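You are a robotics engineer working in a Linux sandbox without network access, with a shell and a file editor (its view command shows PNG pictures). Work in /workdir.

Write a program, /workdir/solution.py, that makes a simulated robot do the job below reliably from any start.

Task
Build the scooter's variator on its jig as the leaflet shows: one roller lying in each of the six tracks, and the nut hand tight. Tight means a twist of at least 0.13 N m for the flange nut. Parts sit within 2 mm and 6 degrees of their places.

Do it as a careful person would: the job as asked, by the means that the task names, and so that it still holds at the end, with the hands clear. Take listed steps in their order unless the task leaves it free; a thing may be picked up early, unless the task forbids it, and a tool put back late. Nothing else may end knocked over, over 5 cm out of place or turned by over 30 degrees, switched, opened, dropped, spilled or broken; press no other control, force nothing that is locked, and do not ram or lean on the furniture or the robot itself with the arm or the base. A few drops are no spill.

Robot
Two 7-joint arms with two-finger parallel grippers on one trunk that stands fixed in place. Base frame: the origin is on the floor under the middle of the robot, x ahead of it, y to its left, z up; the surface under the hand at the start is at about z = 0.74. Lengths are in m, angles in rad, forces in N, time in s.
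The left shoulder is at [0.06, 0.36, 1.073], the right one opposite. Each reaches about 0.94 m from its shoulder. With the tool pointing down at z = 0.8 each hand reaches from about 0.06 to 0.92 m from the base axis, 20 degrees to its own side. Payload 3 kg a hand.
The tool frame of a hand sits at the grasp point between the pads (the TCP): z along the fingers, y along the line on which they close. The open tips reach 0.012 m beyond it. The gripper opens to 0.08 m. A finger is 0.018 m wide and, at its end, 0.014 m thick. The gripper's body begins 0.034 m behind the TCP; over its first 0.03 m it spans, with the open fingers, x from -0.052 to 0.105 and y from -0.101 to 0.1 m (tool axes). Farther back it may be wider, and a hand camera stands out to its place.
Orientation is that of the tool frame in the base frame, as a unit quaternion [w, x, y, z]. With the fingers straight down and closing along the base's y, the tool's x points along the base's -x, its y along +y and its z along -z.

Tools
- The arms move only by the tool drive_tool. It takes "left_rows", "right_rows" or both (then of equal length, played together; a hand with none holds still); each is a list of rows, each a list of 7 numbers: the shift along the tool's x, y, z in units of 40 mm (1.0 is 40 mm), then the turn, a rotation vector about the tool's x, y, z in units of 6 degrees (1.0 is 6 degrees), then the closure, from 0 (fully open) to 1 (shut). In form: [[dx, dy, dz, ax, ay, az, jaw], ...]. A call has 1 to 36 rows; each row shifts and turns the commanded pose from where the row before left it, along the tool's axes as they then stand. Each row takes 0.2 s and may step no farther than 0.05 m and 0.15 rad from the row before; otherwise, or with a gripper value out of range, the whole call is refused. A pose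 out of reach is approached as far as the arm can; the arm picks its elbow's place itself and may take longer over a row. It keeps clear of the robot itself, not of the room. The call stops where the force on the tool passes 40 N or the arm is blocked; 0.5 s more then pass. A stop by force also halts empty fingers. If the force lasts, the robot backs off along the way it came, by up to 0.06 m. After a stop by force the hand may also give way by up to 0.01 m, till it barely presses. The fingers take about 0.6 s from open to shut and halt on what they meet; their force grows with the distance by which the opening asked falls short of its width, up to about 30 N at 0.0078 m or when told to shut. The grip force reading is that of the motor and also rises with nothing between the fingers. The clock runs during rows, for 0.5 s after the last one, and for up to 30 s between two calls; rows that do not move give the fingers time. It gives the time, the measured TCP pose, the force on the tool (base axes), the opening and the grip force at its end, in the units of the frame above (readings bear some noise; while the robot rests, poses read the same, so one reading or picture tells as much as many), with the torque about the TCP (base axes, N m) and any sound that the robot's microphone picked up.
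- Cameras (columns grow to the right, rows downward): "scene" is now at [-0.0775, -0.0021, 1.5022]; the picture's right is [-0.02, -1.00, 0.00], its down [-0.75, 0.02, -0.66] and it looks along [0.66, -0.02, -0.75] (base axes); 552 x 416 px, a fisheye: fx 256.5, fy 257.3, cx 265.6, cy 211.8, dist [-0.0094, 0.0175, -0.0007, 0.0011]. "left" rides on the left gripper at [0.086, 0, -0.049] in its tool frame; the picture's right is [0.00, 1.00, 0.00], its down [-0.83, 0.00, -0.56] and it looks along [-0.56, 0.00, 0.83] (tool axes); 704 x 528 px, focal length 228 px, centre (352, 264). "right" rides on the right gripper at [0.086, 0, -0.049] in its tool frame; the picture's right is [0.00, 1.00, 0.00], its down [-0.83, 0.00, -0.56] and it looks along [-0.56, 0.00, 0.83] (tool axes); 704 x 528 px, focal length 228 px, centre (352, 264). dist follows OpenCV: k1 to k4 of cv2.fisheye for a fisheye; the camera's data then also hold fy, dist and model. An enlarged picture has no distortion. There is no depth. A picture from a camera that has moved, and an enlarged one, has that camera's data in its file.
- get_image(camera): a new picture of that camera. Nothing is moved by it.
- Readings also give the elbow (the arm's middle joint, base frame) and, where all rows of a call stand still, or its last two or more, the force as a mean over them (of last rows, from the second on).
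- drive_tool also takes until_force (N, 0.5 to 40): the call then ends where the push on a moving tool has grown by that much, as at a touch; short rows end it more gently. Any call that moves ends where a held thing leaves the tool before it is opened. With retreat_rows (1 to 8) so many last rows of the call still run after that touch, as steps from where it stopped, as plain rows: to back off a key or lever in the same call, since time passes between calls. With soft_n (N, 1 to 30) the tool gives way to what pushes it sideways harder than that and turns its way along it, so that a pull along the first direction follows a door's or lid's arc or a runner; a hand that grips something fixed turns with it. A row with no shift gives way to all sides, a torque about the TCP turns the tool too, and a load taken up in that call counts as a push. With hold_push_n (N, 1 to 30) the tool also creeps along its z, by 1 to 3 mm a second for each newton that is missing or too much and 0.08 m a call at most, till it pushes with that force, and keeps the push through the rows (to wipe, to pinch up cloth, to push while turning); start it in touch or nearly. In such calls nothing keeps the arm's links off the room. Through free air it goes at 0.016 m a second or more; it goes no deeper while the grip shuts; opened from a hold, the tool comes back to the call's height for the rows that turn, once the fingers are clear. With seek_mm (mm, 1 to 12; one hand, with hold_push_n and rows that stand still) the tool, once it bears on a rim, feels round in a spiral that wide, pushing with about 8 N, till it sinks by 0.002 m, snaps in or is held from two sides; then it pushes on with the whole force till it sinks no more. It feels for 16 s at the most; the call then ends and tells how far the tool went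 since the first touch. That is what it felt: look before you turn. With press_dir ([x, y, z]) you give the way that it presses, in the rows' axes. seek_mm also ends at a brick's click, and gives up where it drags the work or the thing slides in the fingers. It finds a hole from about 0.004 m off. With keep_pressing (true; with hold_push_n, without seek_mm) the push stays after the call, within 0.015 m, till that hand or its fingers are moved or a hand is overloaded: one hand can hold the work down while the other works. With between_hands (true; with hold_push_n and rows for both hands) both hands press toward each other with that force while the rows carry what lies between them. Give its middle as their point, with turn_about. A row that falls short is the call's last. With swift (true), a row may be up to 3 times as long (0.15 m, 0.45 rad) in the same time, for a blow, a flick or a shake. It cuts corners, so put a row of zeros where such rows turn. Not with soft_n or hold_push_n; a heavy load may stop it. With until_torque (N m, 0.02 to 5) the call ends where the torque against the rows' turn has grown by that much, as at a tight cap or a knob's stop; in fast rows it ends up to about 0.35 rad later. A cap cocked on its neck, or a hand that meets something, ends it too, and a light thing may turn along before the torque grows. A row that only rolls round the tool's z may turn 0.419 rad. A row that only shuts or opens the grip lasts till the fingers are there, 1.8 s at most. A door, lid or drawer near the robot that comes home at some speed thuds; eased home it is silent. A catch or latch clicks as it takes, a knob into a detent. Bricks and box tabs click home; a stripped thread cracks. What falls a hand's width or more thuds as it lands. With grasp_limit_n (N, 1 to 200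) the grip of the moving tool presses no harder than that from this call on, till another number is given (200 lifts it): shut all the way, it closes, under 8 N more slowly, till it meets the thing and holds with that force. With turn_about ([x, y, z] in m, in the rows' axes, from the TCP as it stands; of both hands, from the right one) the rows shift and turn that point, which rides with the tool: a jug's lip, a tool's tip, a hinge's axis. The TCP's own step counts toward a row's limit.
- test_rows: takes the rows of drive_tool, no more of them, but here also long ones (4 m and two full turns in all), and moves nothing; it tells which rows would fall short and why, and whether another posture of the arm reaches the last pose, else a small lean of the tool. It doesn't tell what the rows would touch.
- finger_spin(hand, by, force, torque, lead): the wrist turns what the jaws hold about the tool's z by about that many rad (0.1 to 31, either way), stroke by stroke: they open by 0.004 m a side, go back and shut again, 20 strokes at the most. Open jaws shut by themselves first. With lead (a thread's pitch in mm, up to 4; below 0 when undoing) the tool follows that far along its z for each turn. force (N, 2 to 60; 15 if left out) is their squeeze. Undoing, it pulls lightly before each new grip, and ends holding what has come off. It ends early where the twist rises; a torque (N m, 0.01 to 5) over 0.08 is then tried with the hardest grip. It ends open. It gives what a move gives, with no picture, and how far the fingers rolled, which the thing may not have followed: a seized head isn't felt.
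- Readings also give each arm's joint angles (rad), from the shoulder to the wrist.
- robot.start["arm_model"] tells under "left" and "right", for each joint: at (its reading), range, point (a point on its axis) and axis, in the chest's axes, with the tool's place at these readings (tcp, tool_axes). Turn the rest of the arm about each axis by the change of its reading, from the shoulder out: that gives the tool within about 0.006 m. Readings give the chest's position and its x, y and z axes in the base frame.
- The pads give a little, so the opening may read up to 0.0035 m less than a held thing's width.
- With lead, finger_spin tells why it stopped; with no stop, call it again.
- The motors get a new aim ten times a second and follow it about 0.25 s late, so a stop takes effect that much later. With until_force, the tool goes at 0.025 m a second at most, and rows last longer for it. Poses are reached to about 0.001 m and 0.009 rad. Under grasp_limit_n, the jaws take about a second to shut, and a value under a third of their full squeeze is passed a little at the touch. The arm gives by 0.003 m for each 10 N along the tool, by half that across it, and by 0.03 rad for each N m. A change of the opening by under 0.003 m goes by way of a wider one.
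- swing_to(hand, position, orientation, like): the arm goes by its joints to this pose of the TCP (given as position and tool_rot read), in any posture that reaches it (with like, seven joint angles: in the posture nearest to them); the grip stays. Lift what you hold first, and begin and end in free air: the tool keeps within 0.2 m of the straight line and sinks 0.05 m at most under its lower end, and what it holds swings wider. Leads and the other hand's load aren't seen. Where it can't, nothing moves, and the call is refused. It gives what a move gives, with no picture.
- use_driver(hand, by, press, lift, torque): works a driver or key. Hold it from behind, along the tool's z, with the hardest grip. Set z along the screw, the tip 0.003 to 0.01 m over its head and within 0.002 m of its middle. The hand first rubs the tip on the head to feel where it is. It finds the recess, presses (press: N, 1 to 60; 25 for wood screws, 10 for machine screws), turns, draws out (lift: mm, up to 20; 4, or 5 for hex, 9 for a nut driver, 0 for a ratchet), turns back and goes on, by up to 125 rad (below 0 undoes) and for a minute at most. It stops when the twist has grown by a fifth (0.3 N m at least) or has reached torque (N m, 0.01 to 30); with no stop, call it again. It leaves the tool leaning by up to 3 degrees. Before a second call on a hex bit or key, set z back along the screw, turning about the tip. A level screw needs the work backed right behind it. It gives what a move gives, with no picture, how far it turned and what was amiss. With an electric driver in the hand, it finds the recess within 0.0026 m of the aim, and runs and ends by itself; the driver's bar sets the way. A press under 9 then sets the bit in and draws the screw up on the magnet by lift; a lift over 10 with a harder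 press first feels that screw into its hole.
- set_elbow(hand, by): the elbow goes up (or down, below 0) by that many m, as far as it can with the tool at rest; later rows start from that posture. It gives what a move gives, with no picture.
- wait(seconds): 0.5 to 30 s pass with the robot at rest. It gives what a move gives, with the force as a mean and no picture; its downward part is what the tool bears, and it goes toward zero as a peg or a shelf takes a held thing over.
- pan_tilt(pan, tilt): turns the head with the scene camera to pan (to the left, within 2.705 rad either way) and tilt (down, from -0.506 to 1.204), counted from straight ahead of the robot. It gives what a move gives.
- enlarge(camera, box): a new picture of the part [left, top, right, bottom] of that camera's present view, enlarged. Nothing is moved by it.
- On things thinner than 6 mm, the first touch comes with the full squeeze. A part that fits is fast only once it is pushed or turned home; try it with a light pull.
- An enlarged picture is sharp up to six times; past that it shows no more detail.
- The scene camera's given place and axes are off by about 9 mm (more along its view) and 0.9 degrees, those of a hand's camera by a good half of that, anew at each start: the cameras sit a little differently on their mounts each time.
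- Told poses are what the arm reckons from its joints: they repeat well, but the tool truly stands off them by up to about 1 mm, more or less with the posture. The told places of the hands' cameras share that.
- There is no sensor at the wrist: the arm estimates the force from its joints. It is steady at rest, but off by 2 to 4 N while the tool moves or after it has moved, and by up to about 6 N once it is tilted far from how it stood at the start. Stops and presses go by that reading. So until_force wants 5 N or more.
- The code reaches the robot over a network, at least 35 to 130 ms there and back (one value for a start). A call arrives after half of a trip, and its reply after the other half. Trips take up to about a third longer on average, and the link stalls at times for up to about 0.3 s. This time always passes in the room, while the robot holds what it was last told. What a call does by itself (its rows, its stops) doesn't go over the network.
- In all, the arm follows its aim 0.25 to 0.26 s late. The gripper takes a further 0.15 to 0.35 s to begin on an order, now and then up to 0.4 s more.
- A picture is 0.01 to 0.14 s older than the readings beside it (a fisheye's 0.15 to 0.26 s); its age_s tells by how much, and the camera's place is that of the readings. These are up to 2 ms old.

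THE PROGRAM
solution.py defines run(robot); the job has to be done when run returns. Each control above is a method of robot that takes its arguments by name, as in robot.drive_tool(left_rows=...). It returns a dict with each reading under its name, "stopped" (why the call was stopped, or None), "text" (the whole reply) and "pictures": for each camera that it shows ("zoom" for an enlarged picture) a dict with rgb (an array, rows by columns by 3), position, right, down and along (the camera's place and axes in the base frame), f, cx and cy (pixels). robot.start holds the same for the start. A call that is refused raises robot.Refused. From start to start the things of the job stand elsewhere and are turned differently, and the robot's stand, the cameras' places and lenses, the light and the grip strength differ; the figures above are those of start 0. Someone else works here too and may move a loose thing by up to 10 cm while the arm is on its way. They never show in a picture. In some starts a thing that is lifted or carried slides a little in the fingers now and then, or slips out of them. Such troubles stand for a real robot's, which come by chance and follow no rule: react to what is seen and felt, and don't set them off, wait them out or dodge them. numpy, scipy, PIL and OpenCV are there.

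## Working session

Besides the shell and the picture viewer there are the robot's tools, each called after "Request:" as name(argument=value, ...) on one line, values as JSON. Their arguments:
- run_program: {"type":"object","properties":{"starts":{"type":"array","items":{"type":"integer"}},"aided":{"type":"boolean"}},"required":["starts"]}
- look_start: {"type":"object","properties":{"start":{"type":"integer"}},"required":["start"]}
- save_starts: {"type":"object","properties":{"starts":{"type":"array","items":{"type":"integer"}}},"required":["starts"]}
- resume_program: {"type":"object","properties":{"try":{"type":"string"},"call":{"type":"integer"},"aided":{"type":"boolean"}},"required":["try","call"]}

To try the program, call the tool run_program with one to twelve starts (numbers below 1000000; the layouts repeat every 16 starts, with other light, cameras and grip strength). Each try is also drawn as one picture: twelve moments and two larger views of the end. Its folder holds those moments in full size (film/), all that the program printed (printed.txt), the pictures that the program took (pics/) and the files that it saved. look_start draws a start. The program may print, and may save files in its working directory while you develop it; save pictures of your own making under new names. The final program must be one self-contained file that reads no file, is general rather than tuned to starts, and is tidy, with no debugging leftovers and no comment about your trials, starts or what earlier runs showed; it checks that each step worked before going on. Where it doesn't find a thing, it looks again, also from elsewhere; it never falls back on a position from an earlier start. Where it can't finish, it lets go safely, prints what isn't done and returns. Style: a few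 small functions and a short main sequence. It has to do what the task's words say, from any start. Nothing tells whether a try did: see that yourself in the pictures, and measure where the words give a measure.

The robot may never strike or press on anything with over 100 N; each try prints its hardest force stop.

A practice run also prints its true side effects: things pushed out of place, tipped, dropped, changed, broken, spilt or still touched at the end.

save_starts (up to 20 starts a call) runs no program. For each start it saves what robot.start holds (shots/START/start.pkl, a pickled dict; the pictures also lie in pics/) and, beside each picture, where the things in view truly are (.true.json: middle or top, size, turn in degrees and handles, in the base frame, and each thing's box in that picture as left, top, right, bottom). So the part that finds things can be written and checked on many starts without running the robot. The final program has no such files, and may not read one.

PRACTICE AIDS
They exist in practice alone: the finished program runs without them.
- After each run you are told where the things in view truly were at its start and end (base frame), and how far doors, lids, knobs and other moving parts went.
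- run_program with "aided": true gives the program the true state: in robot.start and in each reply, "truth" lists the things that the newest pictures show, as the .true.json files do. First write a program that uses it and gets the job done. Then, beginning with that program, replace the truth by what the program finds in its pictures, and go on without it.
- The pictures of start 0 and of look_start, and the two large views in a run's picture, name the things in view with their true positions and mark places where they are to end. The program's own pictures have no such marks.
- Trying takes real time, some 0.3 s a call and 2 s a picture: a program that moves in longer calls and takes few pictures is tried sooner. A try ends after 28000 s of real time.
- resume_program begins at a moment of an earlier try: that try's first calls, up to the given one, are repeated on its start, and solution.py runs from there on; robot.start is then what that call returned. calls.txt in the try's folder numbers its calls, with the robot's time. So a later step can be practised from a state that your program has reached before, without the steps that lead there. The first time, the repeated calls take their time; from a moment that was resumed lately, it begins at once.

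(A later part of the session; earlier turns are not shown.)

```bash
cd /workdir; ls; ls src dev runs; wc -l src/* dev/*.py; cat src/1_base.py src/2_shapes.py
```

```text
__pycache__
dev
pics
runs
shots
solution.py
src
start0
dev:
X0.pkl
ba.py
devlog.py
dimfit.py
dims.py
e1.py
e2.py
e3.py
e4.py
e5.py
e6.py
e7.py
exp_common.py
geo.py
lib0.py
mk.sh
mont.py
mount0.pkl
topview.py
util.py

runs:
002_start1
003_start0
004_start0
005_start0
006_start0
007_start0
008_start0
009_start0
010_start0
011_start0
012_start0
013_start0
014_start0

src:
1_base.py
2_shapes.py
3_vision.py
4_hand.py
   71 src/1_base.py
  110 src/2_shapes.py
  170 src/3_vision.py
  114 src/4_hand.py
   58 dev/ba.py
   13 dev/devlog.py
   43 dev/dimfit.py
   27 dev/dims.py
   48 dev/e1.py
   47 dev/e2.py
   18 dev/e3.py
   61 dev/e4.py
   15 dev/e5.py
    9 dev/e6.py
   33 dev/e7.py
   24 dev/exp_common.py
   33 dev/geo.py
   45 dev/lib0.py
   12 dev/mont.py
   28 dev/topview.py
   23 dev/util.py
 1002 total
"""Builds the scooter's variator on its jig, in the order of the leaflet.

Lengths are in mm and angles in degrees, except where the robot is spoken to.
A pose is a 4 x 4 matrix. A part's frame has its origin in the middle of the
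face that is down when it is built in, and its z along its axis.
"""
import itertools

import cv2
import numpy as np
from scipy.optimize import least_squares
from scipy.spatial.transform import Rotation

X, Y, Z = np.eye(3)
inv, norm = np.linalg.inv, np.linalg.norm


# ------------------------------------------------------------------ geometry

def turn(vector):
    """The pose that turns about a vector by its length in degrees."""
    T = np.eye(4)
    T[:3, :3] = cv2.Rodrigues(np.radians(np.asarray(vector, float)))[0]
    return T


def shift(vector):
    T = np.eye(4)
    T[:3, 3] = vector
    return T


def placed(T, point):
    """T's orientation at another point."""
    return shift(point - T[:3, 3]) @ T


def apply(T, points):
    return np.asarray(points) @ T[:3, :3].T + T[:3, 3]


def unit(v):
    return v / np.maximum(norm(v, axis=-1, keepdims=True), 1e-12)


def polar(radius, angle, z=0.0):
    a = np.radians(angle)
    return np.stack(np.broadcast_arrays(radius * np.cos(a), radius * np.sin(a), z), -1)


def bearing(v):
    return np.degrees(np.arctan2(v[1], v[0]))


def wrap(angle, period=360.0):
    return (angle + period / 2) % period - period / 2


def angle_between(a, b):
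    return np.degrees(np.arctan2(norm(np.cross(a, b)), np.dot(a, b)))


def swing(a, b):
    """The shortest turn that takes direction a to direction b."""
    return turn(unit(np.cross(a, b)) * angle_between(a, b))


def turn_vector(T):
    return np.degrees(Rotation.from_matrix(T[:3, :3]).as_rotvec())


# --------------------------------------------------------------- part shapes

def circle(radius, z, centre=(0, 0, 0), corners=48):
    return polar(radius, np.linspace(0, 360, corners + 1), z) + centre


def rectangle(x0, x1, y, z):
    return np.array([(x0, -y, z), (x1, -y, z), (x1, y, z), (x0, y, z), (x0, -y, z)])


def strokes(lines, spacing):
    """Evenly spaced points on polylines, and the lines' directions there."""
    points, directions = [np.zeros((0, 3))], [np.zeros((0, 3))]
    for line in lines:
        steps = np.diff(np.asarray(line, float), axis=0)
        ends = np.cumsum(norm(steps, axis=1))
        count = max(1, round(ends[-1] / spacing))
        at = (np.arange(count) + 0.5) * ends[-1] / count
        k = np.searchsorted(ends, at)
        points.append(np.asarray(line)[k + 1] - unit(steps[k]) * (ends[k] - at)[:, None])
        directions.append(unit(steps[k]))
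    return np.vstack(points), np.vstack(directions)


class Shape:
    """A turned body, given by its section (radius, height), and further edges on it.

    rings: the section's corners that show as edges (all if left out);
    posts: upright cylinders (centre, radius, foot, top); period: its symmetry
    about the axis (0 if round); grain: the size of its features that a search needs.
    """

    def __init__(self, name, section, rings=None, lines=(), posts=(), period=0, grain=0.6):
        self.name, self.period, self.grain = name, period, grain
        rings = section if rings is None else rings
        lines = [circle(r, z) for r, z in rings if r > 0] + list(lines)
        self.points, self.directions = strokes(lines, 2.5 * grain)
        self.posts = list(posts) + [(np.zeros(3), r, z0, z1)
                                    for (r, z0), (r1, z1) in zip(rings, rings[1:])
                                    if r == r1 and z1 > z0 + 3]
        self.radius, self.height = np.max(section, axis=0)
        self.middle = Z * self.height / 2
        solid = np.zeros((round(self.height * 10) + 3, round(self.radius * 10) + 3), np.uint8)
        cv2.fillPoly(solid, [np.round(np.array(section) * 10).astype(np.int32) + (0, 1)], 1)
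        self.solid = cv2.erode(solid, np.ones((3, 3))) > 0

    def contains(self, points):
        rows, columns = self.solid.shape
        r = np.minimum(np.hypot(points[..., 0], points[..., 1]) * 10 + 0.5, columns - 1)
        z = np.clip(points[..., 2] * 10 + 1.5, 0, rows - 1)
        return self.solid[z.astype(int), r.astype(int)]

    def edges(self, eye):
        """The edge points, and their directions, that show from a point in its frame."""
        points, directions = [self.points], [self.directions]
        for centre, radius, foot, top in self.posts:
            away = np.hypot(*(eye - centre)[:2])
            if away > 1.5 * radius:
                sides = bearing(eye - centre) + np.degrees(np.arccos(radius / away)) * np.array([-1, 1])
                heights = np.arange(foot + self.grain, top, 2 * self.grain)
                points.append(centre + polar(radius, sides[:, None], heights).reshape(-1, 3))
                directions.append(np.tile(Z, (len(points[-1]), 1)))
        points, directions = np.vstack(points), np.vstack(directions)
        sight = points[:, None] + unit(eye - points)[:, None] * np.geomspace(0.3, 40, 14)[:, None]
        shows = ~self.contains(sight).any(axis=1)
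        return points[shows], directions[shows]


def washer_section(inner, outer, height, bevel_in, bevel_out):
    return [(inner + bevel_in, 0), (outer - bevel_out, 0), (outer, bevel_out),
            (outer, height - bevel_out), (outer - bevel_out, height), (inner + bevel_in, height),
            (inner, height - bevel_in), (inner, bevel_in)]


def plate_outline():
    angles = np.arange(0, 361, 4)
    radii = np.interp(np.abs(wrap(angles, 120)), [0, 22, 28, 36, 44, 52, 60],
                      [42.5, 42.5, 41, 36.7, 33, 30.5, 29.6])
    return polar(radii, angles, 2)


PINS = polar(33, np.array([0, 120, 240]))
TRACKS = np.arange(30, 360, 60)

SHIM = Shape("shim", washer_section(7, 13.5, 2, 0.35, 0.4))
WASHER = Shape("washer", washer_section(5.4, 11, 2.5, 0.4, 0.4))
SLEEVE = Shape("sleeve", washer_section(6.7, 10, 28, 0.8, 0.42))
ROLLER = Shape("roller", washer_section(2.9, 8, 13, 0, 0.75)[:-2], lines=[circle(5.7, 0), circle(5.7, 13)])
BUSH = Shape("bush", [(3.7, 0), (4.45, 0), (4.9, 0.45), (4.9, 5.45), (7.75, 5.45), (7.75, 14.6), (7.35, 15),
                      (3.7, 15), (3.15, 14.45), (3.15, 0.55)])
NUT = Shape("nut", [(5.3, 0), (11.5, 0), (11.5, 1.6), (9.5, 1.6), (9.5, 14), (5.3, 14)],
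            rings=[(5.25, 0), (11.5, 0.33), (11.5, 1.57), (5.27, 14)], period=60,
            lines=[circle(10.97, 14, corners=6)] + [polar(10.97, a, np.array([2, 14])) for a in range(0, 360, 60)])
PLATE = Shape("plate", [(6.8, 0), (29, 0), (29, 2), (12.8, 2), (12.8, 12.3), (7.6, 12.7), (6.8, 11.8)],
              rings=[(12.8, 2.1), (12.8, 12.3), (7.6, 12.7), (6.8, 11.8)], period=120, grain=1,
              lines=[plate_outline()] + [circle(5.3, 2, pin) for pin in PINS])
SHEAVE = Shape("sheave", [(10.3, 0), (14, 0), (45, 7.4), (45, 26), (42, 26), (42, 17.8), (13.5, 17.8),
                          (13.5, 25.5), (10.3, 25.5)],
               rings=[(45, 7.4), (45, 26), (41.9, 26), (13.5, 25.5), (10.9, 25.5)], period=120, grain=1,
               lines=[circle(2, 38.6, pin) for pin in PINS]
               + [apply(turn(Z * a), [(15, y, 17.8), (40, y, 17.8)]) for a in TRACKS for y in (-7.15, 7.15)],
               posts=[(pin, 2.9, 24, 38) for pin in PINS])
JIG = Shape("jig", [(0, 36), (45, 36), (45, 39), (6.4, 48.5), (6.4, 88.5), (5, 90), (5, 102.5),
                    (4, 102.5), (4, 104.5), (0, 104.5)],
            rings=[(45, 39), (4, 104.5)], period=360, grain=1.2,
            lines=[rectangle(-70.6, -57.3, 50.1, 14.2), circle(4, 104.5), circle(4, 104.5)]
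            + [circle(4.5, 16.2, (x, y, 0)) for x in (-63, 63) for y in (-78.1, 78.1)],
            posts=[(np.zeros(3), 6.4, 50, 88)])
```

```bash
cd /workdir; cat src/3_vision.py src/4_hand.py
```

```text
# -------------------------------------------------------------------- vision

class View:
    """A picture of a hand camera, with the poses of the camera and the tool."""

    def __init__(self, picture, tool, mount, gap):
        self.rgb, self.focal = picture["rgb"], picture["f"]
        self.centre = np.array([picture["cx"], picture["cy"]]) - 0.5
        self.tool, self.camera, self.gap = tool, tool @ mount, gap
        self.eye = self.camera[:3, 3]
        self.levels = {}

    def pixels(self, points):
        q = (points - self.eye) @ self.camera[:3, :3]
        return q[..., :2] / np.maximum(q[..., 2:], 1) * self.focal + self.centre

    def on_level(self, pixel, z):
        """The point at height z that shows at a pixel."""
        ray = self.camera[:3, :3] @ np.append((pixel - self.centre) / self.focal, 1)
        return self.eye + ray * (z - self.eye[2]) / ray[2]

    def scale(self, point):
        """Pixels to the mm at a point."""
        return self.focal / ((point - self.eye) @ self.camera[:3, 2])

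    def shows(self, points):
        """Which points are in the picture and not behind the hand."""
        uv = self.pixels(points)
        shown = ((uv > 2) & (uv < np.array(self.rgb.shape[1::-1]) - 3)).all(axis=-1)
        here, eye = apply(inv(self.tool), points), apply(inv(self.tool), self.eye)
        for x in (-9.5, 0, 9.5):
            part = (x - here[..., 0]) / (eye[0] - here[..., 0])
            y, z = np.moveaxis(here + (eye - here) * part[..., None], -1, 0)[1:]
            y = np.abs(y) - self.gap / 2 - np.clip(-7 - z, 0, 17) * 0.6
            shown &= ~((part > 0) & (part < 1) & ((z < -32) | ((z < 12.5) & (y > -0.3) & (y < 15.5))))
        return shown

    def colours(self, points):
        uv = self.pixels(points).astype(np.float32).reshape(-1, points.shape[-2], 2)
        found = cv2.remap(self.rgb, uv, None, cv2.INTER_LINEAR, borderMode=cv2.BORDER_REPLICATE)
        return found.reshape(points.shape).astype(np.float32)

    def level(self, shrink):
        """The picture's slopes at 1 / shrink of its size, their noise, and a map of its
        edges as complex numbers: strength up to 1, and twice the normal's angle."""
        if shrink not in self.levels:
            image = cv2.GaussianBlur(np.sqrt(self.rgb.astype(np.float32) + 4), (0, 0), 0.45 * shrink + 0.5)
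            image = cv2.warpAffine(image, np.eye(2, 3) / shrink, (round(image.shape[1] / shrink),
                                                                 round(image.shape[0] / shrink)),
                                   borderMode=cv2.BORDER_REPLICATE)
            gx, gy = (cv2.Scharr(image, -1, *order) / 32 for order in ((1, 0), (0, 1)))
            double = ((gx + 1j * gy) ** 2).sum(axis=2)
            size = np.sqrt(np.abs(double)).astype(np.float32) + 1e-6
            noise = 2.5 * np.median(size) + 0.02
            crest = (size / cv2.dilate(size, np.ones((3, 3)))) ** 2
            edges = double / (size ** 2 + (1.5 * noise) ** 2) * crest
            self.levels[shrink] = gx, gy, noise, edges.astype(np.complex64)
        return self.levels[shrink]

    def outline(self, shape, T):
        """The visible edge points of a posed shape, their pixels and their normals there."""
        points, directions = shape.edges(apply(inv(T), self.eye))
        world = apply(T, points)
        shown = self.shows(world)
        uv = self.pixels(world[shown])
        along = unit(self.pixels(apply(T, points[shown] + 0.1 * directions[shown])) - uv)
        return points[shown], uv, along[:, ::-1] * (1, -1)

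    def crossings(self, uv, normals, shrink, span):
        """Offsets and strengths of the edges that cross the normals near the pixels."""
        gx, gy, noise, _ = self.level(shrink)
        steps = np.arange(-span - 1, span + 2)
        at = (uv[:, None] / shrink + normals[:, None] * steps[:, None]).astype(np.float32)
        gx, gy = (cv2.remap(g, at, None, cv2.INTER_LINEAR) for g in (gx, gy))
        nx, ny = normals.T[:, :, None, None]
        across, aside = norm(gx * nx + gy * ny, axis=2), norm(gx * ny - gy * nx, axis=2)[:, 1:-1]
        before, here, after = across[:, :-2], across[:, 1:-1], across[:, 2:]
        peak = (here > before) & (here >= after)
        offsets = steps[1:-1] + peak * (after - before) / (4 * here - 2 * before - 2 * after + 1e-9 + ~peak)
        size = np.maximum(here - 1.5 * aside, 0) ** 2
        return offsets * shrink, peak * size / (size + noise ** 2)


def grain_in(view, shape, T):
    """How far the picture may be shrunk for a search of this shape."""
    return max(1.0, round(2 * view.scale(T[:3, 3]) * shape.grain) / 2)


def search(view, shape, guesses, reach):
    """Slides each guessed pose over the picture by up to reach; gives (score, pose), best first."""
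    shrink = grain_in(view, shape, guesses[0])
    span = int(reach * view.scale(guesses[0][:3, 3]) / shrink) + 1
    edges = np.pad(view.level(shrink)[3], span + 1)
    slides = np.mgrid[-span:span + 1, -span:span + 1].reshape(2, -1)
    found = []
    for T in guesses:
        _, uv, normals = view.outline(shape, T)
        if len(uv) < 12:
            continue
        u, v = np.round(uv / shrink).astype(int).T + span + 1
        met = edges.take((v * edges.shape[1] + u)[:, None] + slides[1] * edges.shape[1] + slides[0])
        scores = ((normals @ (1, -1j)).astype(np.complex64) ** 2 @ met).real / len(uv)
        middle = apply(T, shape.middle)
        moved = view.on_level(view.pixels(middle) + slides[:, scores.argmax()] * shrink, middle[2])
        found.append((scores.max(), shift(moved - middle) @ T))
    return sorted(found, key=lambda item: -item[0])


def refine(view, shape, T, slack, axes=np.eye(4)):
    """Fits a shape's edges to the picture's; gives (share of edges met, pose).

    slack: how far it is likely to shift along and turn about the given axes."""
    middle = placed(axes, apply(T, shape.middle))
    start = inv(middle) @ T
    slack = np.maximum(np.array(slack, float), 1e-4)
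    x, coarse = np.zeros(6), grain_in(view, shape, T)

    def posed(change):
        return middle @ shift(change[:3]) @ turn(change[3:]) @ start

    for shrink in (coarse, max(1.0, round(coarse) / 2), max(1.0, round(coarse / 2) / 2)):
        points, uv, normals = view.outline(shape, posed(x))
        if len(uv) < 12:
            return 0.0, T
        slopes = np.stack([((view.pixels(apply(posed(x + 0.01 * e), points)) - uv) * normals).sum(1) * 100
                           for e in np.eye(6)], axis=1)
        offsets, strengths = view.crossings(uv, normals, shrink, 6)
        step = np.zeros(6)
        for width in np.geomspace(2.2, 0.7, 8) * shrink:
            votes = strengths * np.exp(-0.5 * ((offsets - (slopes @ step)[:, None]) / width) ** 2)
            total = votes.sum(axis=1) + 1e-9
            weighted = slopes.T * total / (total + 0.3) / (3 * width) ** 2
            step = np.linalg.solve(weighted @ slopes + np.diag(slack ** -2),
                                   weighted @ ((votes * offsets).sum(axis=1) / total) - x / slack ** 2)
        x = x + step
    misses = (offsets - (slopes @ step)[:, None]) / shrink
    return (strengths * np.exp(-0.5 * misses ** 2)).max(axis=1).mean(), posed(x)


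def locate(view, shape, guesses, reach, slack, keep=3):
    """The best fit (score, pose) of a shape near some guessed poses."""
    fits = [refine(view, shape, T, slack) for _, T in search(view, shape, guesses, reach)[:keep]]
    return max(fits, key=lambda fit: fit[0], default=(0.0, guesses[0]))


LENS = np.array([[0, -0.8271, -0.5621, 86], [1, 0, 0, 0], [0, -0.5621, 0.8271, -49], [0, 0, 0, 1]])


def fit_mount(views, seen, jig):
    """The camera's pose on the hand, and the jig's, under which all views of the jig agree.

    seen: the jig's pose as fitted in each view. Also gives each view's error."""
    marks = np.vstack([rectangle(-63, 63, 78, 16)[:4], circle(45, 38.7, corners=4)[:4], [Z * 105] * 2])
    local = [apply(inv(view.camera) @ T, marks) for view, T in zip(views, seen)]

    def unpack(x):
        return LENS @ shift(x[:3]) @ turn(x[3:6]), jig @ shift(x[6:9]) @ turn(Z * x[9])

    def errors(x):
        mount, T = unpack(x)
        misses = []
        for view, true in zip(views, local):
            q = apply(inv(view.tool @ mount) @ T, marks)
            misses.append((q[:, :2] / q[:, 2:] - true[:, :2] / true[:, 2:]) * true[:, 2:])
        return np.ravel(misses)

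    x = least_squares(errors, np.zeros(10), loss="soft_l1", f_scale=0.3).x
    return *unpack(x), np.sqrt((errors(x).reshape(len(views), -1) ** 2).mean(axis=1))


# --------------------------------------------------------------------- hands

DOWN = turn(Y * 180)


def attitude(yaw, tip=0.0, roll=0.0):
    """The tool pointing down, turned by yaw and tipped about its closing line (camera up)."""
    return turn(Z * yaw) @ turn(Y * tip) @ turn(X * roll) @ DOWN


class Hand:
    """One arm with its gripper and camera."""

    def __init__(self, robot, side):
        self.robot, self.side = robot, side
        self.sign = 1 if side == "left" else -1
        self.shoulder = np.array([60, 360 * self.sign, 1073])
        self.reading, self.mount, self.jaw = robot.start, LENS, 0.0
        self.aim = self.pose

    def read(self, name):
        return self.reading[f"{self.side}_{name}"]

    @property
    def pose(self):
        T = shift(np.array(self.read("position")) * 1000)
        T[:3, :3] = Rotation.from_quat(np.roll(self.read("tool_rot"), -1)).as_matrix()
        return T

    @property
    def gap(self):
        return self.read("width") * 1000

    def posture(self, T):
        """Shoulder to wrist distance, and the three wrist angles, with the elbow up."""
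        z = T[:3, 2]
        flange = T[:3, 3] - 207 * z - self.shoulder
        out = unit(flange - z * (flange @ z))
        for _ in range(3):
            wrist = flange - 88 * out
            length = norm(wrist)
            bend = np.arccos(np.clip((length ** 2 + 392.8 ** 2 - 326.6 ** 2) / (2 * 392.8 * length), -1, 1)) + 0.21
            hinge = unit(np.cross(Z, wrist))
            forearm = (wrist * np.cos(bend) + np.cross(hinge, wrist) * np.sin(bend)) / length
            out = unit(forearm - z * (forearm @ z))
        roll = np.degrees(np.arctan2(T[:3, 1] @ out, -T[:3, 0] @ out)) * -self.sign
        return (length, angle_between(hinge, np.cross(out, z)), angle_between(forearm, z),
                wrap(roll + 45) - 45)

    def split(self, T):
        """An orientation as a lean from straight down and a yaw within the wrist's range."""
        lean = swing(-Z, T[:3, 2])
        yaw = bearing(-(inv(lean) @ T)[:3, 0])
        nominal = bearing(T[:3, 3] - self.shoulder) + self.sign * self.posture(T)[3]
        return turn_vector(lean), nominal + wrap(yaw - nominal)

    def path(self, start, end, step):
        """Poses from start to end, eased at both ends, that keep the wrist in its range."""
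        (lean, yaw), (lean_end, yaw_end) = self.split(start), self.split(end)
        way = end[:3, 3] - start[:3, 3]
        ease = 0.7 if step > 10 else 0.0
        rows = max(norm(way) / step, np.hypot(norm(lean_end - lean), yaw_end - yaw) / 8)
        parts = np.linspace(0, 1, int(rows * (1 + 0.57 * ease)) + 2)[1:]
        return [shift(start[:3, 3] + way * s) @ turn(lean + (lean_end - lean) * s)
                @ attitude(yaw + (yaw_end - yaw) * s)
                for s in (1 - ease) * parts + ease * parts ** 2 * (3 - 2 * parts)]

    def play(self, poses, trust=0.0, **options):
        """Drives through the poses; gives the reason for a stop, if any."""
        steps = [inv(a) @ b for a, b in zip([self.aim] + poses, poses)]
        rows = [[*(T[:3, 3] / 40).tolist(), *(turn_vector(T) / 6).tolist(), self.jaw] for T in steps]
        for k in range(0, len(rows), 36):
            self.reading = self.robot.drive_tool(**{f"{self.side}_rows": rows[k:k + 36]}, **options)
            if self.reading["stopped"]:
                self.aim = self.pose
                return self.reading["stopped"]
        self.aim = poses[-1]
        miss = inv(self.aim) @ self.pose
        self.aim = self.aim @ shift(trust * miss[:3, 3]) @ turn(trust * turn_vector(miss))
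        return None

    def move(self, *goals, step=45.0, **options):
        ends = (self.aim,) + goals
        poses = [T for a, b in zip(ends, goals) for T in self.path(a, b, step)]
        return self.play(poses, 0.0 if options else 0.3, **options)

    def settle(self, goal, within, axes=np.eye(3)[:2]):
        """Comes in anew, always from the same side, till the tool is close enough along some axes."""
        for _ in range(8):
            miss = self.pose[:3, 3] - goal[:3, 3]
            if norm(axes @ miss) < within:
                return
            self.aim = placed(self.aim, self.aim[:3, 3] + 0.7 * (self.pose - self.aim)[:3, 3])
            self.play([shift((-1.5, 1.5, 2)) @ goal] * 2 + [goal] * 3)

    def set_gap(self, gap, **options):
        self.jaw = float(np.clip(1 - gap / 80, 0, 1))
        self.play([self.aim], **options)

    def rest(self):
        self.reading = self.robot.wait(seconds=0.5)

    def look(self, point, radius):
        """An enlarged view of what lies within a radius of a point."""
        q = apply(inv(self.pose @ self.mount), point)
        half = np.array([352, 264]) * np.clip(radius / q[2] * 228 / 264, 1 / 6, 1)
        middle = np.clip(q[:2] / q[2] * 228 + (352, 264), half, (704, 528) - half)
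        box = [*(middle - half).tolist(), *(middle + half).tolist()]
        picture = self.robot.enlarge(camera=self.side, box=box)["pictures"]["zoom"]
        lens = np.eye(4)
        lens[:3, :3] = Rotation.from_matrix(np.stack([picture[k] for k in ("right", "down", "along")], 1)).as_matrix()
        return View(picture, placed(lens @ inv(LENS), self.pose[:3, 3]), self.mount, self.gap)
```

```bash
cd /workdir; cat dev/mk.sh dev/devlog.py dev/exp_common.py dev/util.py dev/e7.py dev/e4.py dev/topview.py
```

```text
#!/bin/bash
cd /workdir; cat src/[1-8]_*.py dev/devlog.py dev/exp_common.py "$@" > solution.py; python3 -m py_compile solution.py; date

# ---- dev logging
import pickle, time
_LOG=[]
_look=Hand.look
def _logged(self,point,radius):
    v=_look(self,point,radius)
    _LOG.append(dict(rgb=cv2.imencode('.png',v.rgb)[1],f=v.focal,cx=v.centre[0]+.5,cy=v.centre[1]+.5,tool=v.tool,mount=self.mount,gap=v.gap,side=self.side,point=np.array(point),time=self.reading['time']))
    v.index=len(_LOG)-1
    return v
Hand.look=_logged
np.set_printoptions(precision=2,suppress=True,linewidth=170)
def _dump(): pickle.dump(_LOG,open('views.pkl','wb'))

MOUNT0={'left': [[0.004904074893098884, -0.8289456988130097, -0.5593530177525224, 90.86425066397638], [0.99996085997426, 0.00818406306497398, -0.0033614924195781762, -4.367337371599238], [0.007364275055672008, -0.5593146396504317, 0.8289533891152217, -58.34042061746712], [0.0, 0.0, 0.0, 1.0]], 'right': [[0.00014361903426370556, -0.8298285888388673, -0.5580638964484864, 87.26173438662191], [0.9999978929202379, -0.0010236074708729155, 0.001779433288994385, -2.91711388903306], [-0.0020478629887682354, -0.5580629761238347, 0.8298266933143253, -56.021983173944534], [0.0, 0.0, 0.0, 1.0]]}
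def hands(robot):
    L,R=Hand(robot,'left'),Hand(robot,'right')
    L.mount,R.mount=np.array(MOUNT0['left']),np.array(MOUNT0['right'])
    return L,R
def st(h,tag,goal=None):
    e='' if goal is None else 'err %s %s'%(h.pose[:3,3]-goal[:3,3],turn_vector(h.pose@inv(goal)))
    extra=[l for l in h.reading['text'].split('\n') if not l.startswith(('time','left','right','chest','head'))]
    print(tag,'t',h.reading['time'],h.pose[:3,3],e,'gap %.1f'%h.gap,'grip',h.read('gripper_force'),'F',h.read('wrist_force'),'M',h.read('wrist_torque'),extra or '')
def upright(p,per,step=8): return [shift(p)@turn(Z*a) for a in np.arange(0,max(per,1),step)]
def run(robot):
    try: body(robot)
    finally: _dump()

def lying(p,az): return shift(p)@turn(Z*az)@turn(Y*90)@shift(-ROLLER.middle)
_settle=Hand.settle
def _s(self,goal,within,axes=np.eye(3)[:2]):
    log=[axes@(self.pose-goal)[:3,3]]; p=self.play
    def play(*a,**k):
        r=p(*a,**k); log.append(axes@(self.pose-goal)[:3,3]); return r
    self.play=play; _settle(self,goal,within,axes); del self.play
    print('   settle',*log)
Hand.settle=_s
import glob, pickle, time, sys
SRC=''.join(open(f).read() for f in sorted(glob.glob('/workdir/src/[1-8]_*.py')))
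exec(compile(SRC,'src','exec'))
np.set_printoptions(precision=2,suppress=True,linewidth=170)
def toolpose(pic,r,h,mode='b'):
    C=np.eye(4); C[:3,:3]=Rotation.from_matrix(np.array([pic['right'],pic['down'],pic['along']]).T).as_matrix(); C[:3,3]=np.array(pic['position'])*1000
    T=C@inv(LENS)
    return T if mode=='a' else placed(T,np.array(r[h+'_position'])*1000)
def draw(view,items,gamma=0.7):
    im=np.ascontiguousarray((255*(view.rgb/view.rgb.max())**gamma).astype('u1')[...,::-1])
    for shape,T in items:
        for u,v in view.outline(shape,T)[1]:
            cv2.circle(im,(int(u*16),int(v*16)),14,(0,0,255),-1,cv2.LINE_AA,4)
    return im
def mont(ims,cols,w=704,out='/tmp/m.png'):
    ims=[cv2.resize(i,(w,w*3//4),interpolation=cv2.INTER_AREA) for i in ims]
    while len(ims)%cols: ims.append(np.zeros_like(ims[0]))
    cv2.imwrite(out,np.vstack([np.hstack(ims[i:i+cols]) for i in range(0,len(ims),cols)]))
def load(run):
    out=[]
    for d in pickle.load(open(glob.glob(f'/workdir/runs/{run}*/views.pkl')[0],'rb')):
        d['rgb']=cv2.imdecode(d['rgb'],1); v=View(d,d['tool'],d['mount'],d['gap']); v.info=d; out.append(v)
    return out
def body(robot):
    L,R=hands(robot); L.jaw=1.0
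    JL=shift((714.45,-9.5,739.2)); st(L,'start')
    H=shift((-0.1,0.1,15.3))@turn(Y*180)
    def nut():
        v=L.look(JL[:3,3]+Z*103,28)
        sc,T=locate(v,NUT,[placed(v.tool@H,JL[:3,3]+Z*z) for z in (93,96,99,102)],2,(.2,.2,2,1,1,10)); print('  nut',v.index,round(sc,2),T[:3,3]-JL[:3,3],bearing(T[:3,0]),T[:3,2])
        return T[2,3]
    L.move(shift(-Z*8)@L.aim,step=1,until_force=10); st(L,'down')
    G=placed(attitude(bearing(-L.pose[:3,0])),JL[:3,3]+Z*(99+16.5)); c=JL[:3,3]
    def about(a,dz=0): return shift(c-Z*dz)@turn(-Z*a)@shift(-c)@G
    total=0
    def ramp(a,b,step,dz0,dz1):
        n=int(np.ceil(abs(b-a)/step)); return [about(a+(b-a)*k/n,dz0+(dz1-dz0)*k/n) for k in range(1,n+1)]
    dz=0; a=0; got=0
    for k in range(16):
        L.jaw=1-27/80
        a=got-60*np.floor((got+90)/60)
        L.play([L.aim]+ramp(got+.01,a,24,dz,dz)+[about(a,dz)],0.6,swift=True); st(L,'  back')
        if k%3==0 or dz>5.5: dz=JL[2,3]+99-nut()
        L.jaw=1.0
        b=120; n=(b-a)/240
        r=L.play([L.aim]+ramp(a,b,14 if dz<5.5 else 8,dz,dz+n+(0.7 if k<2 else 0)),until_torque=0.35,swift=True)
        got=wrap(bearing(-G[:3,0])-bearing(-L.pose[:3,0])-30)+30
        total+=got-a; dz+=(got-a)/240
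        st(L,'stroke %d got %.1f total %.0f'%(k,got,total))
        if r and dz>6:
            L.rest(); st(L,' rest'); nut()
            for j in range(8):
                L.play([L.aim@turn(Z*3)]); st(L,'  more %.1f'%bearing(-L.pose[:3,0]))
                if j%2: nut()
            break
    L.set_gap(30); st(L,'open'); nut()
def pick(h,shape,p,gz,w,yawf):
    p=np.array(p,float); h.jaw=0.2
    h.move(placed(h.aim,h.aim[:3,3]*[1,1,0]+[0,0,900]),shift(p+[25,0,110])@attitude(0)); h.rest()
    v=h.look(p+shape.middle,shape.radius*1.3+15)
    sc,T=locate(v,shape,upright(p,shape.period),8,(5,5,1,.3,.3,10)); print(shape.name,v.index,round(sc,2),T[:3,3],bearing(T[:3,0]))
    G=shift(T[:3,3]+Z*(gz+12))@attitude(yawf(bearing(T[:3,0])))
    h.jaw=1-(w+7)/80
    h.move(shift(Z*25)@G); h.move(G,step=5,until_force=8); st(h,'at',G)
    held=inv(h.pose)@T
    h.set_gap(0); st(h,'shut',G)
    h.move(shift(Z*20)@G,step=8); h.move(shift(Z*(890-G[2,3]))@G,step=30); h.rest()
    return refit(h,shape,held)
def refit(h,shape,held):
    v=h.look(apply(h.pose@held,shape.middle),shape.radius*1.3+5)
    sc,T=locate(v,shape,[v.tool@held],4,(2,2,2,3,3,3)); H=inv(v.tool)@T
    print(' held',v.index,round(sc,2),held[:3,3],H[:3,3],turn_vector(H@inv(held)))
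    return H
def survey(h,J,items):
    h.jaw=0; h.move(shift(Z*50)@h.aim,step=20); h.move(shift((735,-10,905))@attitude(0)); h.rest()
    v=h.look(J[:3,3]+Z*80,55); out=[]
    for shape,T,sl in items:
        sc,T=locate(v,shape,[T],2,sl); print(' seated',shape.name,v.index,round(sc,2),T[:3,3]-J[:3,3],round(bearing(T[:3,0]),2)); out.append(T)
    return out
def body(robot):
    L,R=hands(robot)
    JL=shift((714.45,-9.5,739.2)); JR=shift((714.8,-9.9,739.8))
    S,=survey(L,JL,[(SHEAVE,JL@shift(Z*49.2)@turn(Z*60),(.3,.3,.3,.3,.3,3))]); S=inv(JL)@S
    H=pick(L,PLATE,(661,195,763.5),4,26,lambda a:wrap(a,60))
    yaw=bearing((L.pose@H)[:3,0]); yaw=yaw-wrap(yaw-bearing(S[:3,0]),120)
    goal=JL@shift(Z*110)@turn(Z*yaw)
    L.move(goal@inv(H),step=30); L.rest(); H=refit(L,PLATE,H); G=goal@inv(H)
    L.move(G); L.settle(G,0.3)
    G=shift(Z*(78-110))@G; L.move(G,step=3,until_force=8); st(L,'down',G)
    L.look(JL[:3,3]+Z*80,55); L.set_gap(31); st(L,'open',G)
    P,S2=survey(L,JL,[(PLATE,JL@shift(Z*77)@turn(Z*yaw),(.3,.3,1,.3,.3,3)),(SHEAVE,JL@S,(.3,.3,.3,.3,.3,3))])
    L.move(shift((560,330,950))@attitude(0))
    R.move(shift((560,-250,900))@attitude(0))
    for k,p in enumerate([(564,-299,752),(671,-122,740),(551,-96,740)]):
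        H=pick(R,BUSH,p,7,16,lambda a:90 if k<2 else 0)
        pin=apply(JR@S,PINS[k]); a=bearing(pin-JR[:3,3])
        yaw=wrap(a-30,180)+30
        A=attitude(yaw); A=swing((A@H)[:3,2],Z)@A
        G=placed(A,pin+Z*42-A[:3,:3]@H[:3,3])
        R.move(shift(Z*(890-G[2,3]))@G,step=30); R.move(G,step=10); R.rest(); H=refit(R,BUSH,H)
        G=placed(A,pin+Z*42-A[:3,:3]@H[:3,3]); R.move(G); R.settle(G,0.3)
        R.look(pin+Z*38,30)
        G=shift(Z*(25-42))@G; R.move(G,step=2,until_force=8); st(R,'down',G)
        R.look(pin+Z*33,30); R.set_gap(21); st(R,'open',G); R.look(pin+Z*33,30)
        survey(R,JR,[(BUSH,shift(pin+Z*24.6),(.3,.3,3,.3,.3,0)),(PLATE,JR@inv(JL)@P,(.3,.3,1,.3,.3,3))])
    R.move(shift((560,-330,950))@attitude(0))
    H=pick(L,WASHER,(563,224,762),-3,22,lambda a:0)
    goal=JL@shift(Z*108)@turn(Z*bearing((L.pose@H)[:3,0]))
    L.move(goal@inv(H),step=30); L.rest(); H=refit(L,WASHER,H); G=goal@inv(H); L.move(G); L.settle(G,0.3)
    G=shift(Z*(94-108))@G; L.move(G,step=2,until_force=8); st(L,'down',G); L.set_gap(28)
    survey(L,JL,[(WASHER,JL@shift(Z*89.7),(.3,.3,3,.3,.3,0))])
    H=pick(L,NUT,(579,63,740),3,19,lambda a:wrap(a,60))
    goal=JL@shift(Z*108)@turn(Z*bearing((L.pose@H)[:3,0]))
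    L.move(goal@inv(H),step=30); L.rest(); H=refit(L,NUT,H); G=goal@inv(H); L.move(G); L.settle(G,0.3)
    L.look(JL[:3,3]+Z*105,30)
    G=shift(Z*(98-108))@G; L.move(G,step=1,until_force=6); st(L,'down',G); print('nut z',(L.pose@H)[:3,3]-JL[:3,3])
    L.look(JL[:3,3]+Z*105,30)
import pickle, numpy as np, cv2, json, sys
def proj(pic,P):
    d=P-pic['position']; x,y,z=d@pic['right'],d@pic['down'],d@pic['along']
    if pic.get('model')=='fisheye':
        r=np.hypot(x,y); th=np.arctan2(r,z); k=pic['dist']
        td=th*(1+k[0]*th**2+k[1]*th**4+k[2]*th**6+k[3]*th**8)
        return pic['cx']+pic['f']*td*x/r, pic['cy']+pic['fy']*td*y/r
    return pic['cx']+pic['f']*x/z, pic['cy']+pic['f']*y/z
xs=np.arange(1.1,0.4,-0.002); ys=np.arange(0.65,-0.7,-0.002)
X,Y=np.meshgrid(xs,ys,indexing='ij'); P=np.stack([X,Y,np.full_like(X,0.75)],-1)
ims=[]
for s in range(16):
    st=pickle.load(open(f'shots/{s}/start.pkl','rb'))
    out=[]
    for c in ['left','right']:
        pic=st['pictures'][c]; u,v=proj(pic,P)
        out.append(cv2.remap(pic['rgb'],u.astype('f4'),v.astype('f4'),cv2.INTER_CUBIC))
    im=np.where((Y>(st['left_position'][1]+st['right_position'][1])/2)[...,None],out[0],out[1])
    pic=st['pictures']['scene']; u,v=proj(pic,P); sc=cv2.remap(pic['rgb'],u.astype('f4'),v.astype('f4'),cv2.INTER_CUBIC)
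    f=sc.astype(float); red=(f[...,0]>1.35*f[...,1])&(f[...,0]>1.3*f[...,2])&(X<0.92)&(abs(Y)<0.3)
    n,lab,stats,cen=cv2.connectedComponentsWithStats(cv2.morphologyEx(red.astype('u1'),cv2.MORPH_CLOSE,np.ones((5,5))))
    k=1+np.argmax(stats[1:,4]); x0,y0,w,h,_=stats[k]
    jx,jy=1.1-(y0+h/2)*0.002,0.65-(x0+w/2)*0.002
    print(s,'jig~',round(jx,3),round(jy,3),w*2,h*2,'dL',round(np.hypot(jx-.06,jy-.36),3),'dR',round(np.hypot(jx-.06,jy+.36),3),st['left_position'],st['right_position'],st['head pan, tilt'],st['pictures']['left']['f'],st['pictures']['right']['f'])
    im=np.ascontiguousarray(im[...,::-1]); cv2.putText(im,str(s),(5,20),0,0.7,(0,255,255),2)
    ims.append(im)
for k in range(2):
    cv2.imwrite(f'/tmp/top{k}.png',np.vstack([np.hstack(ims[8*k+i:8*k+i+2]) for i in range(0,8,2)]))
```

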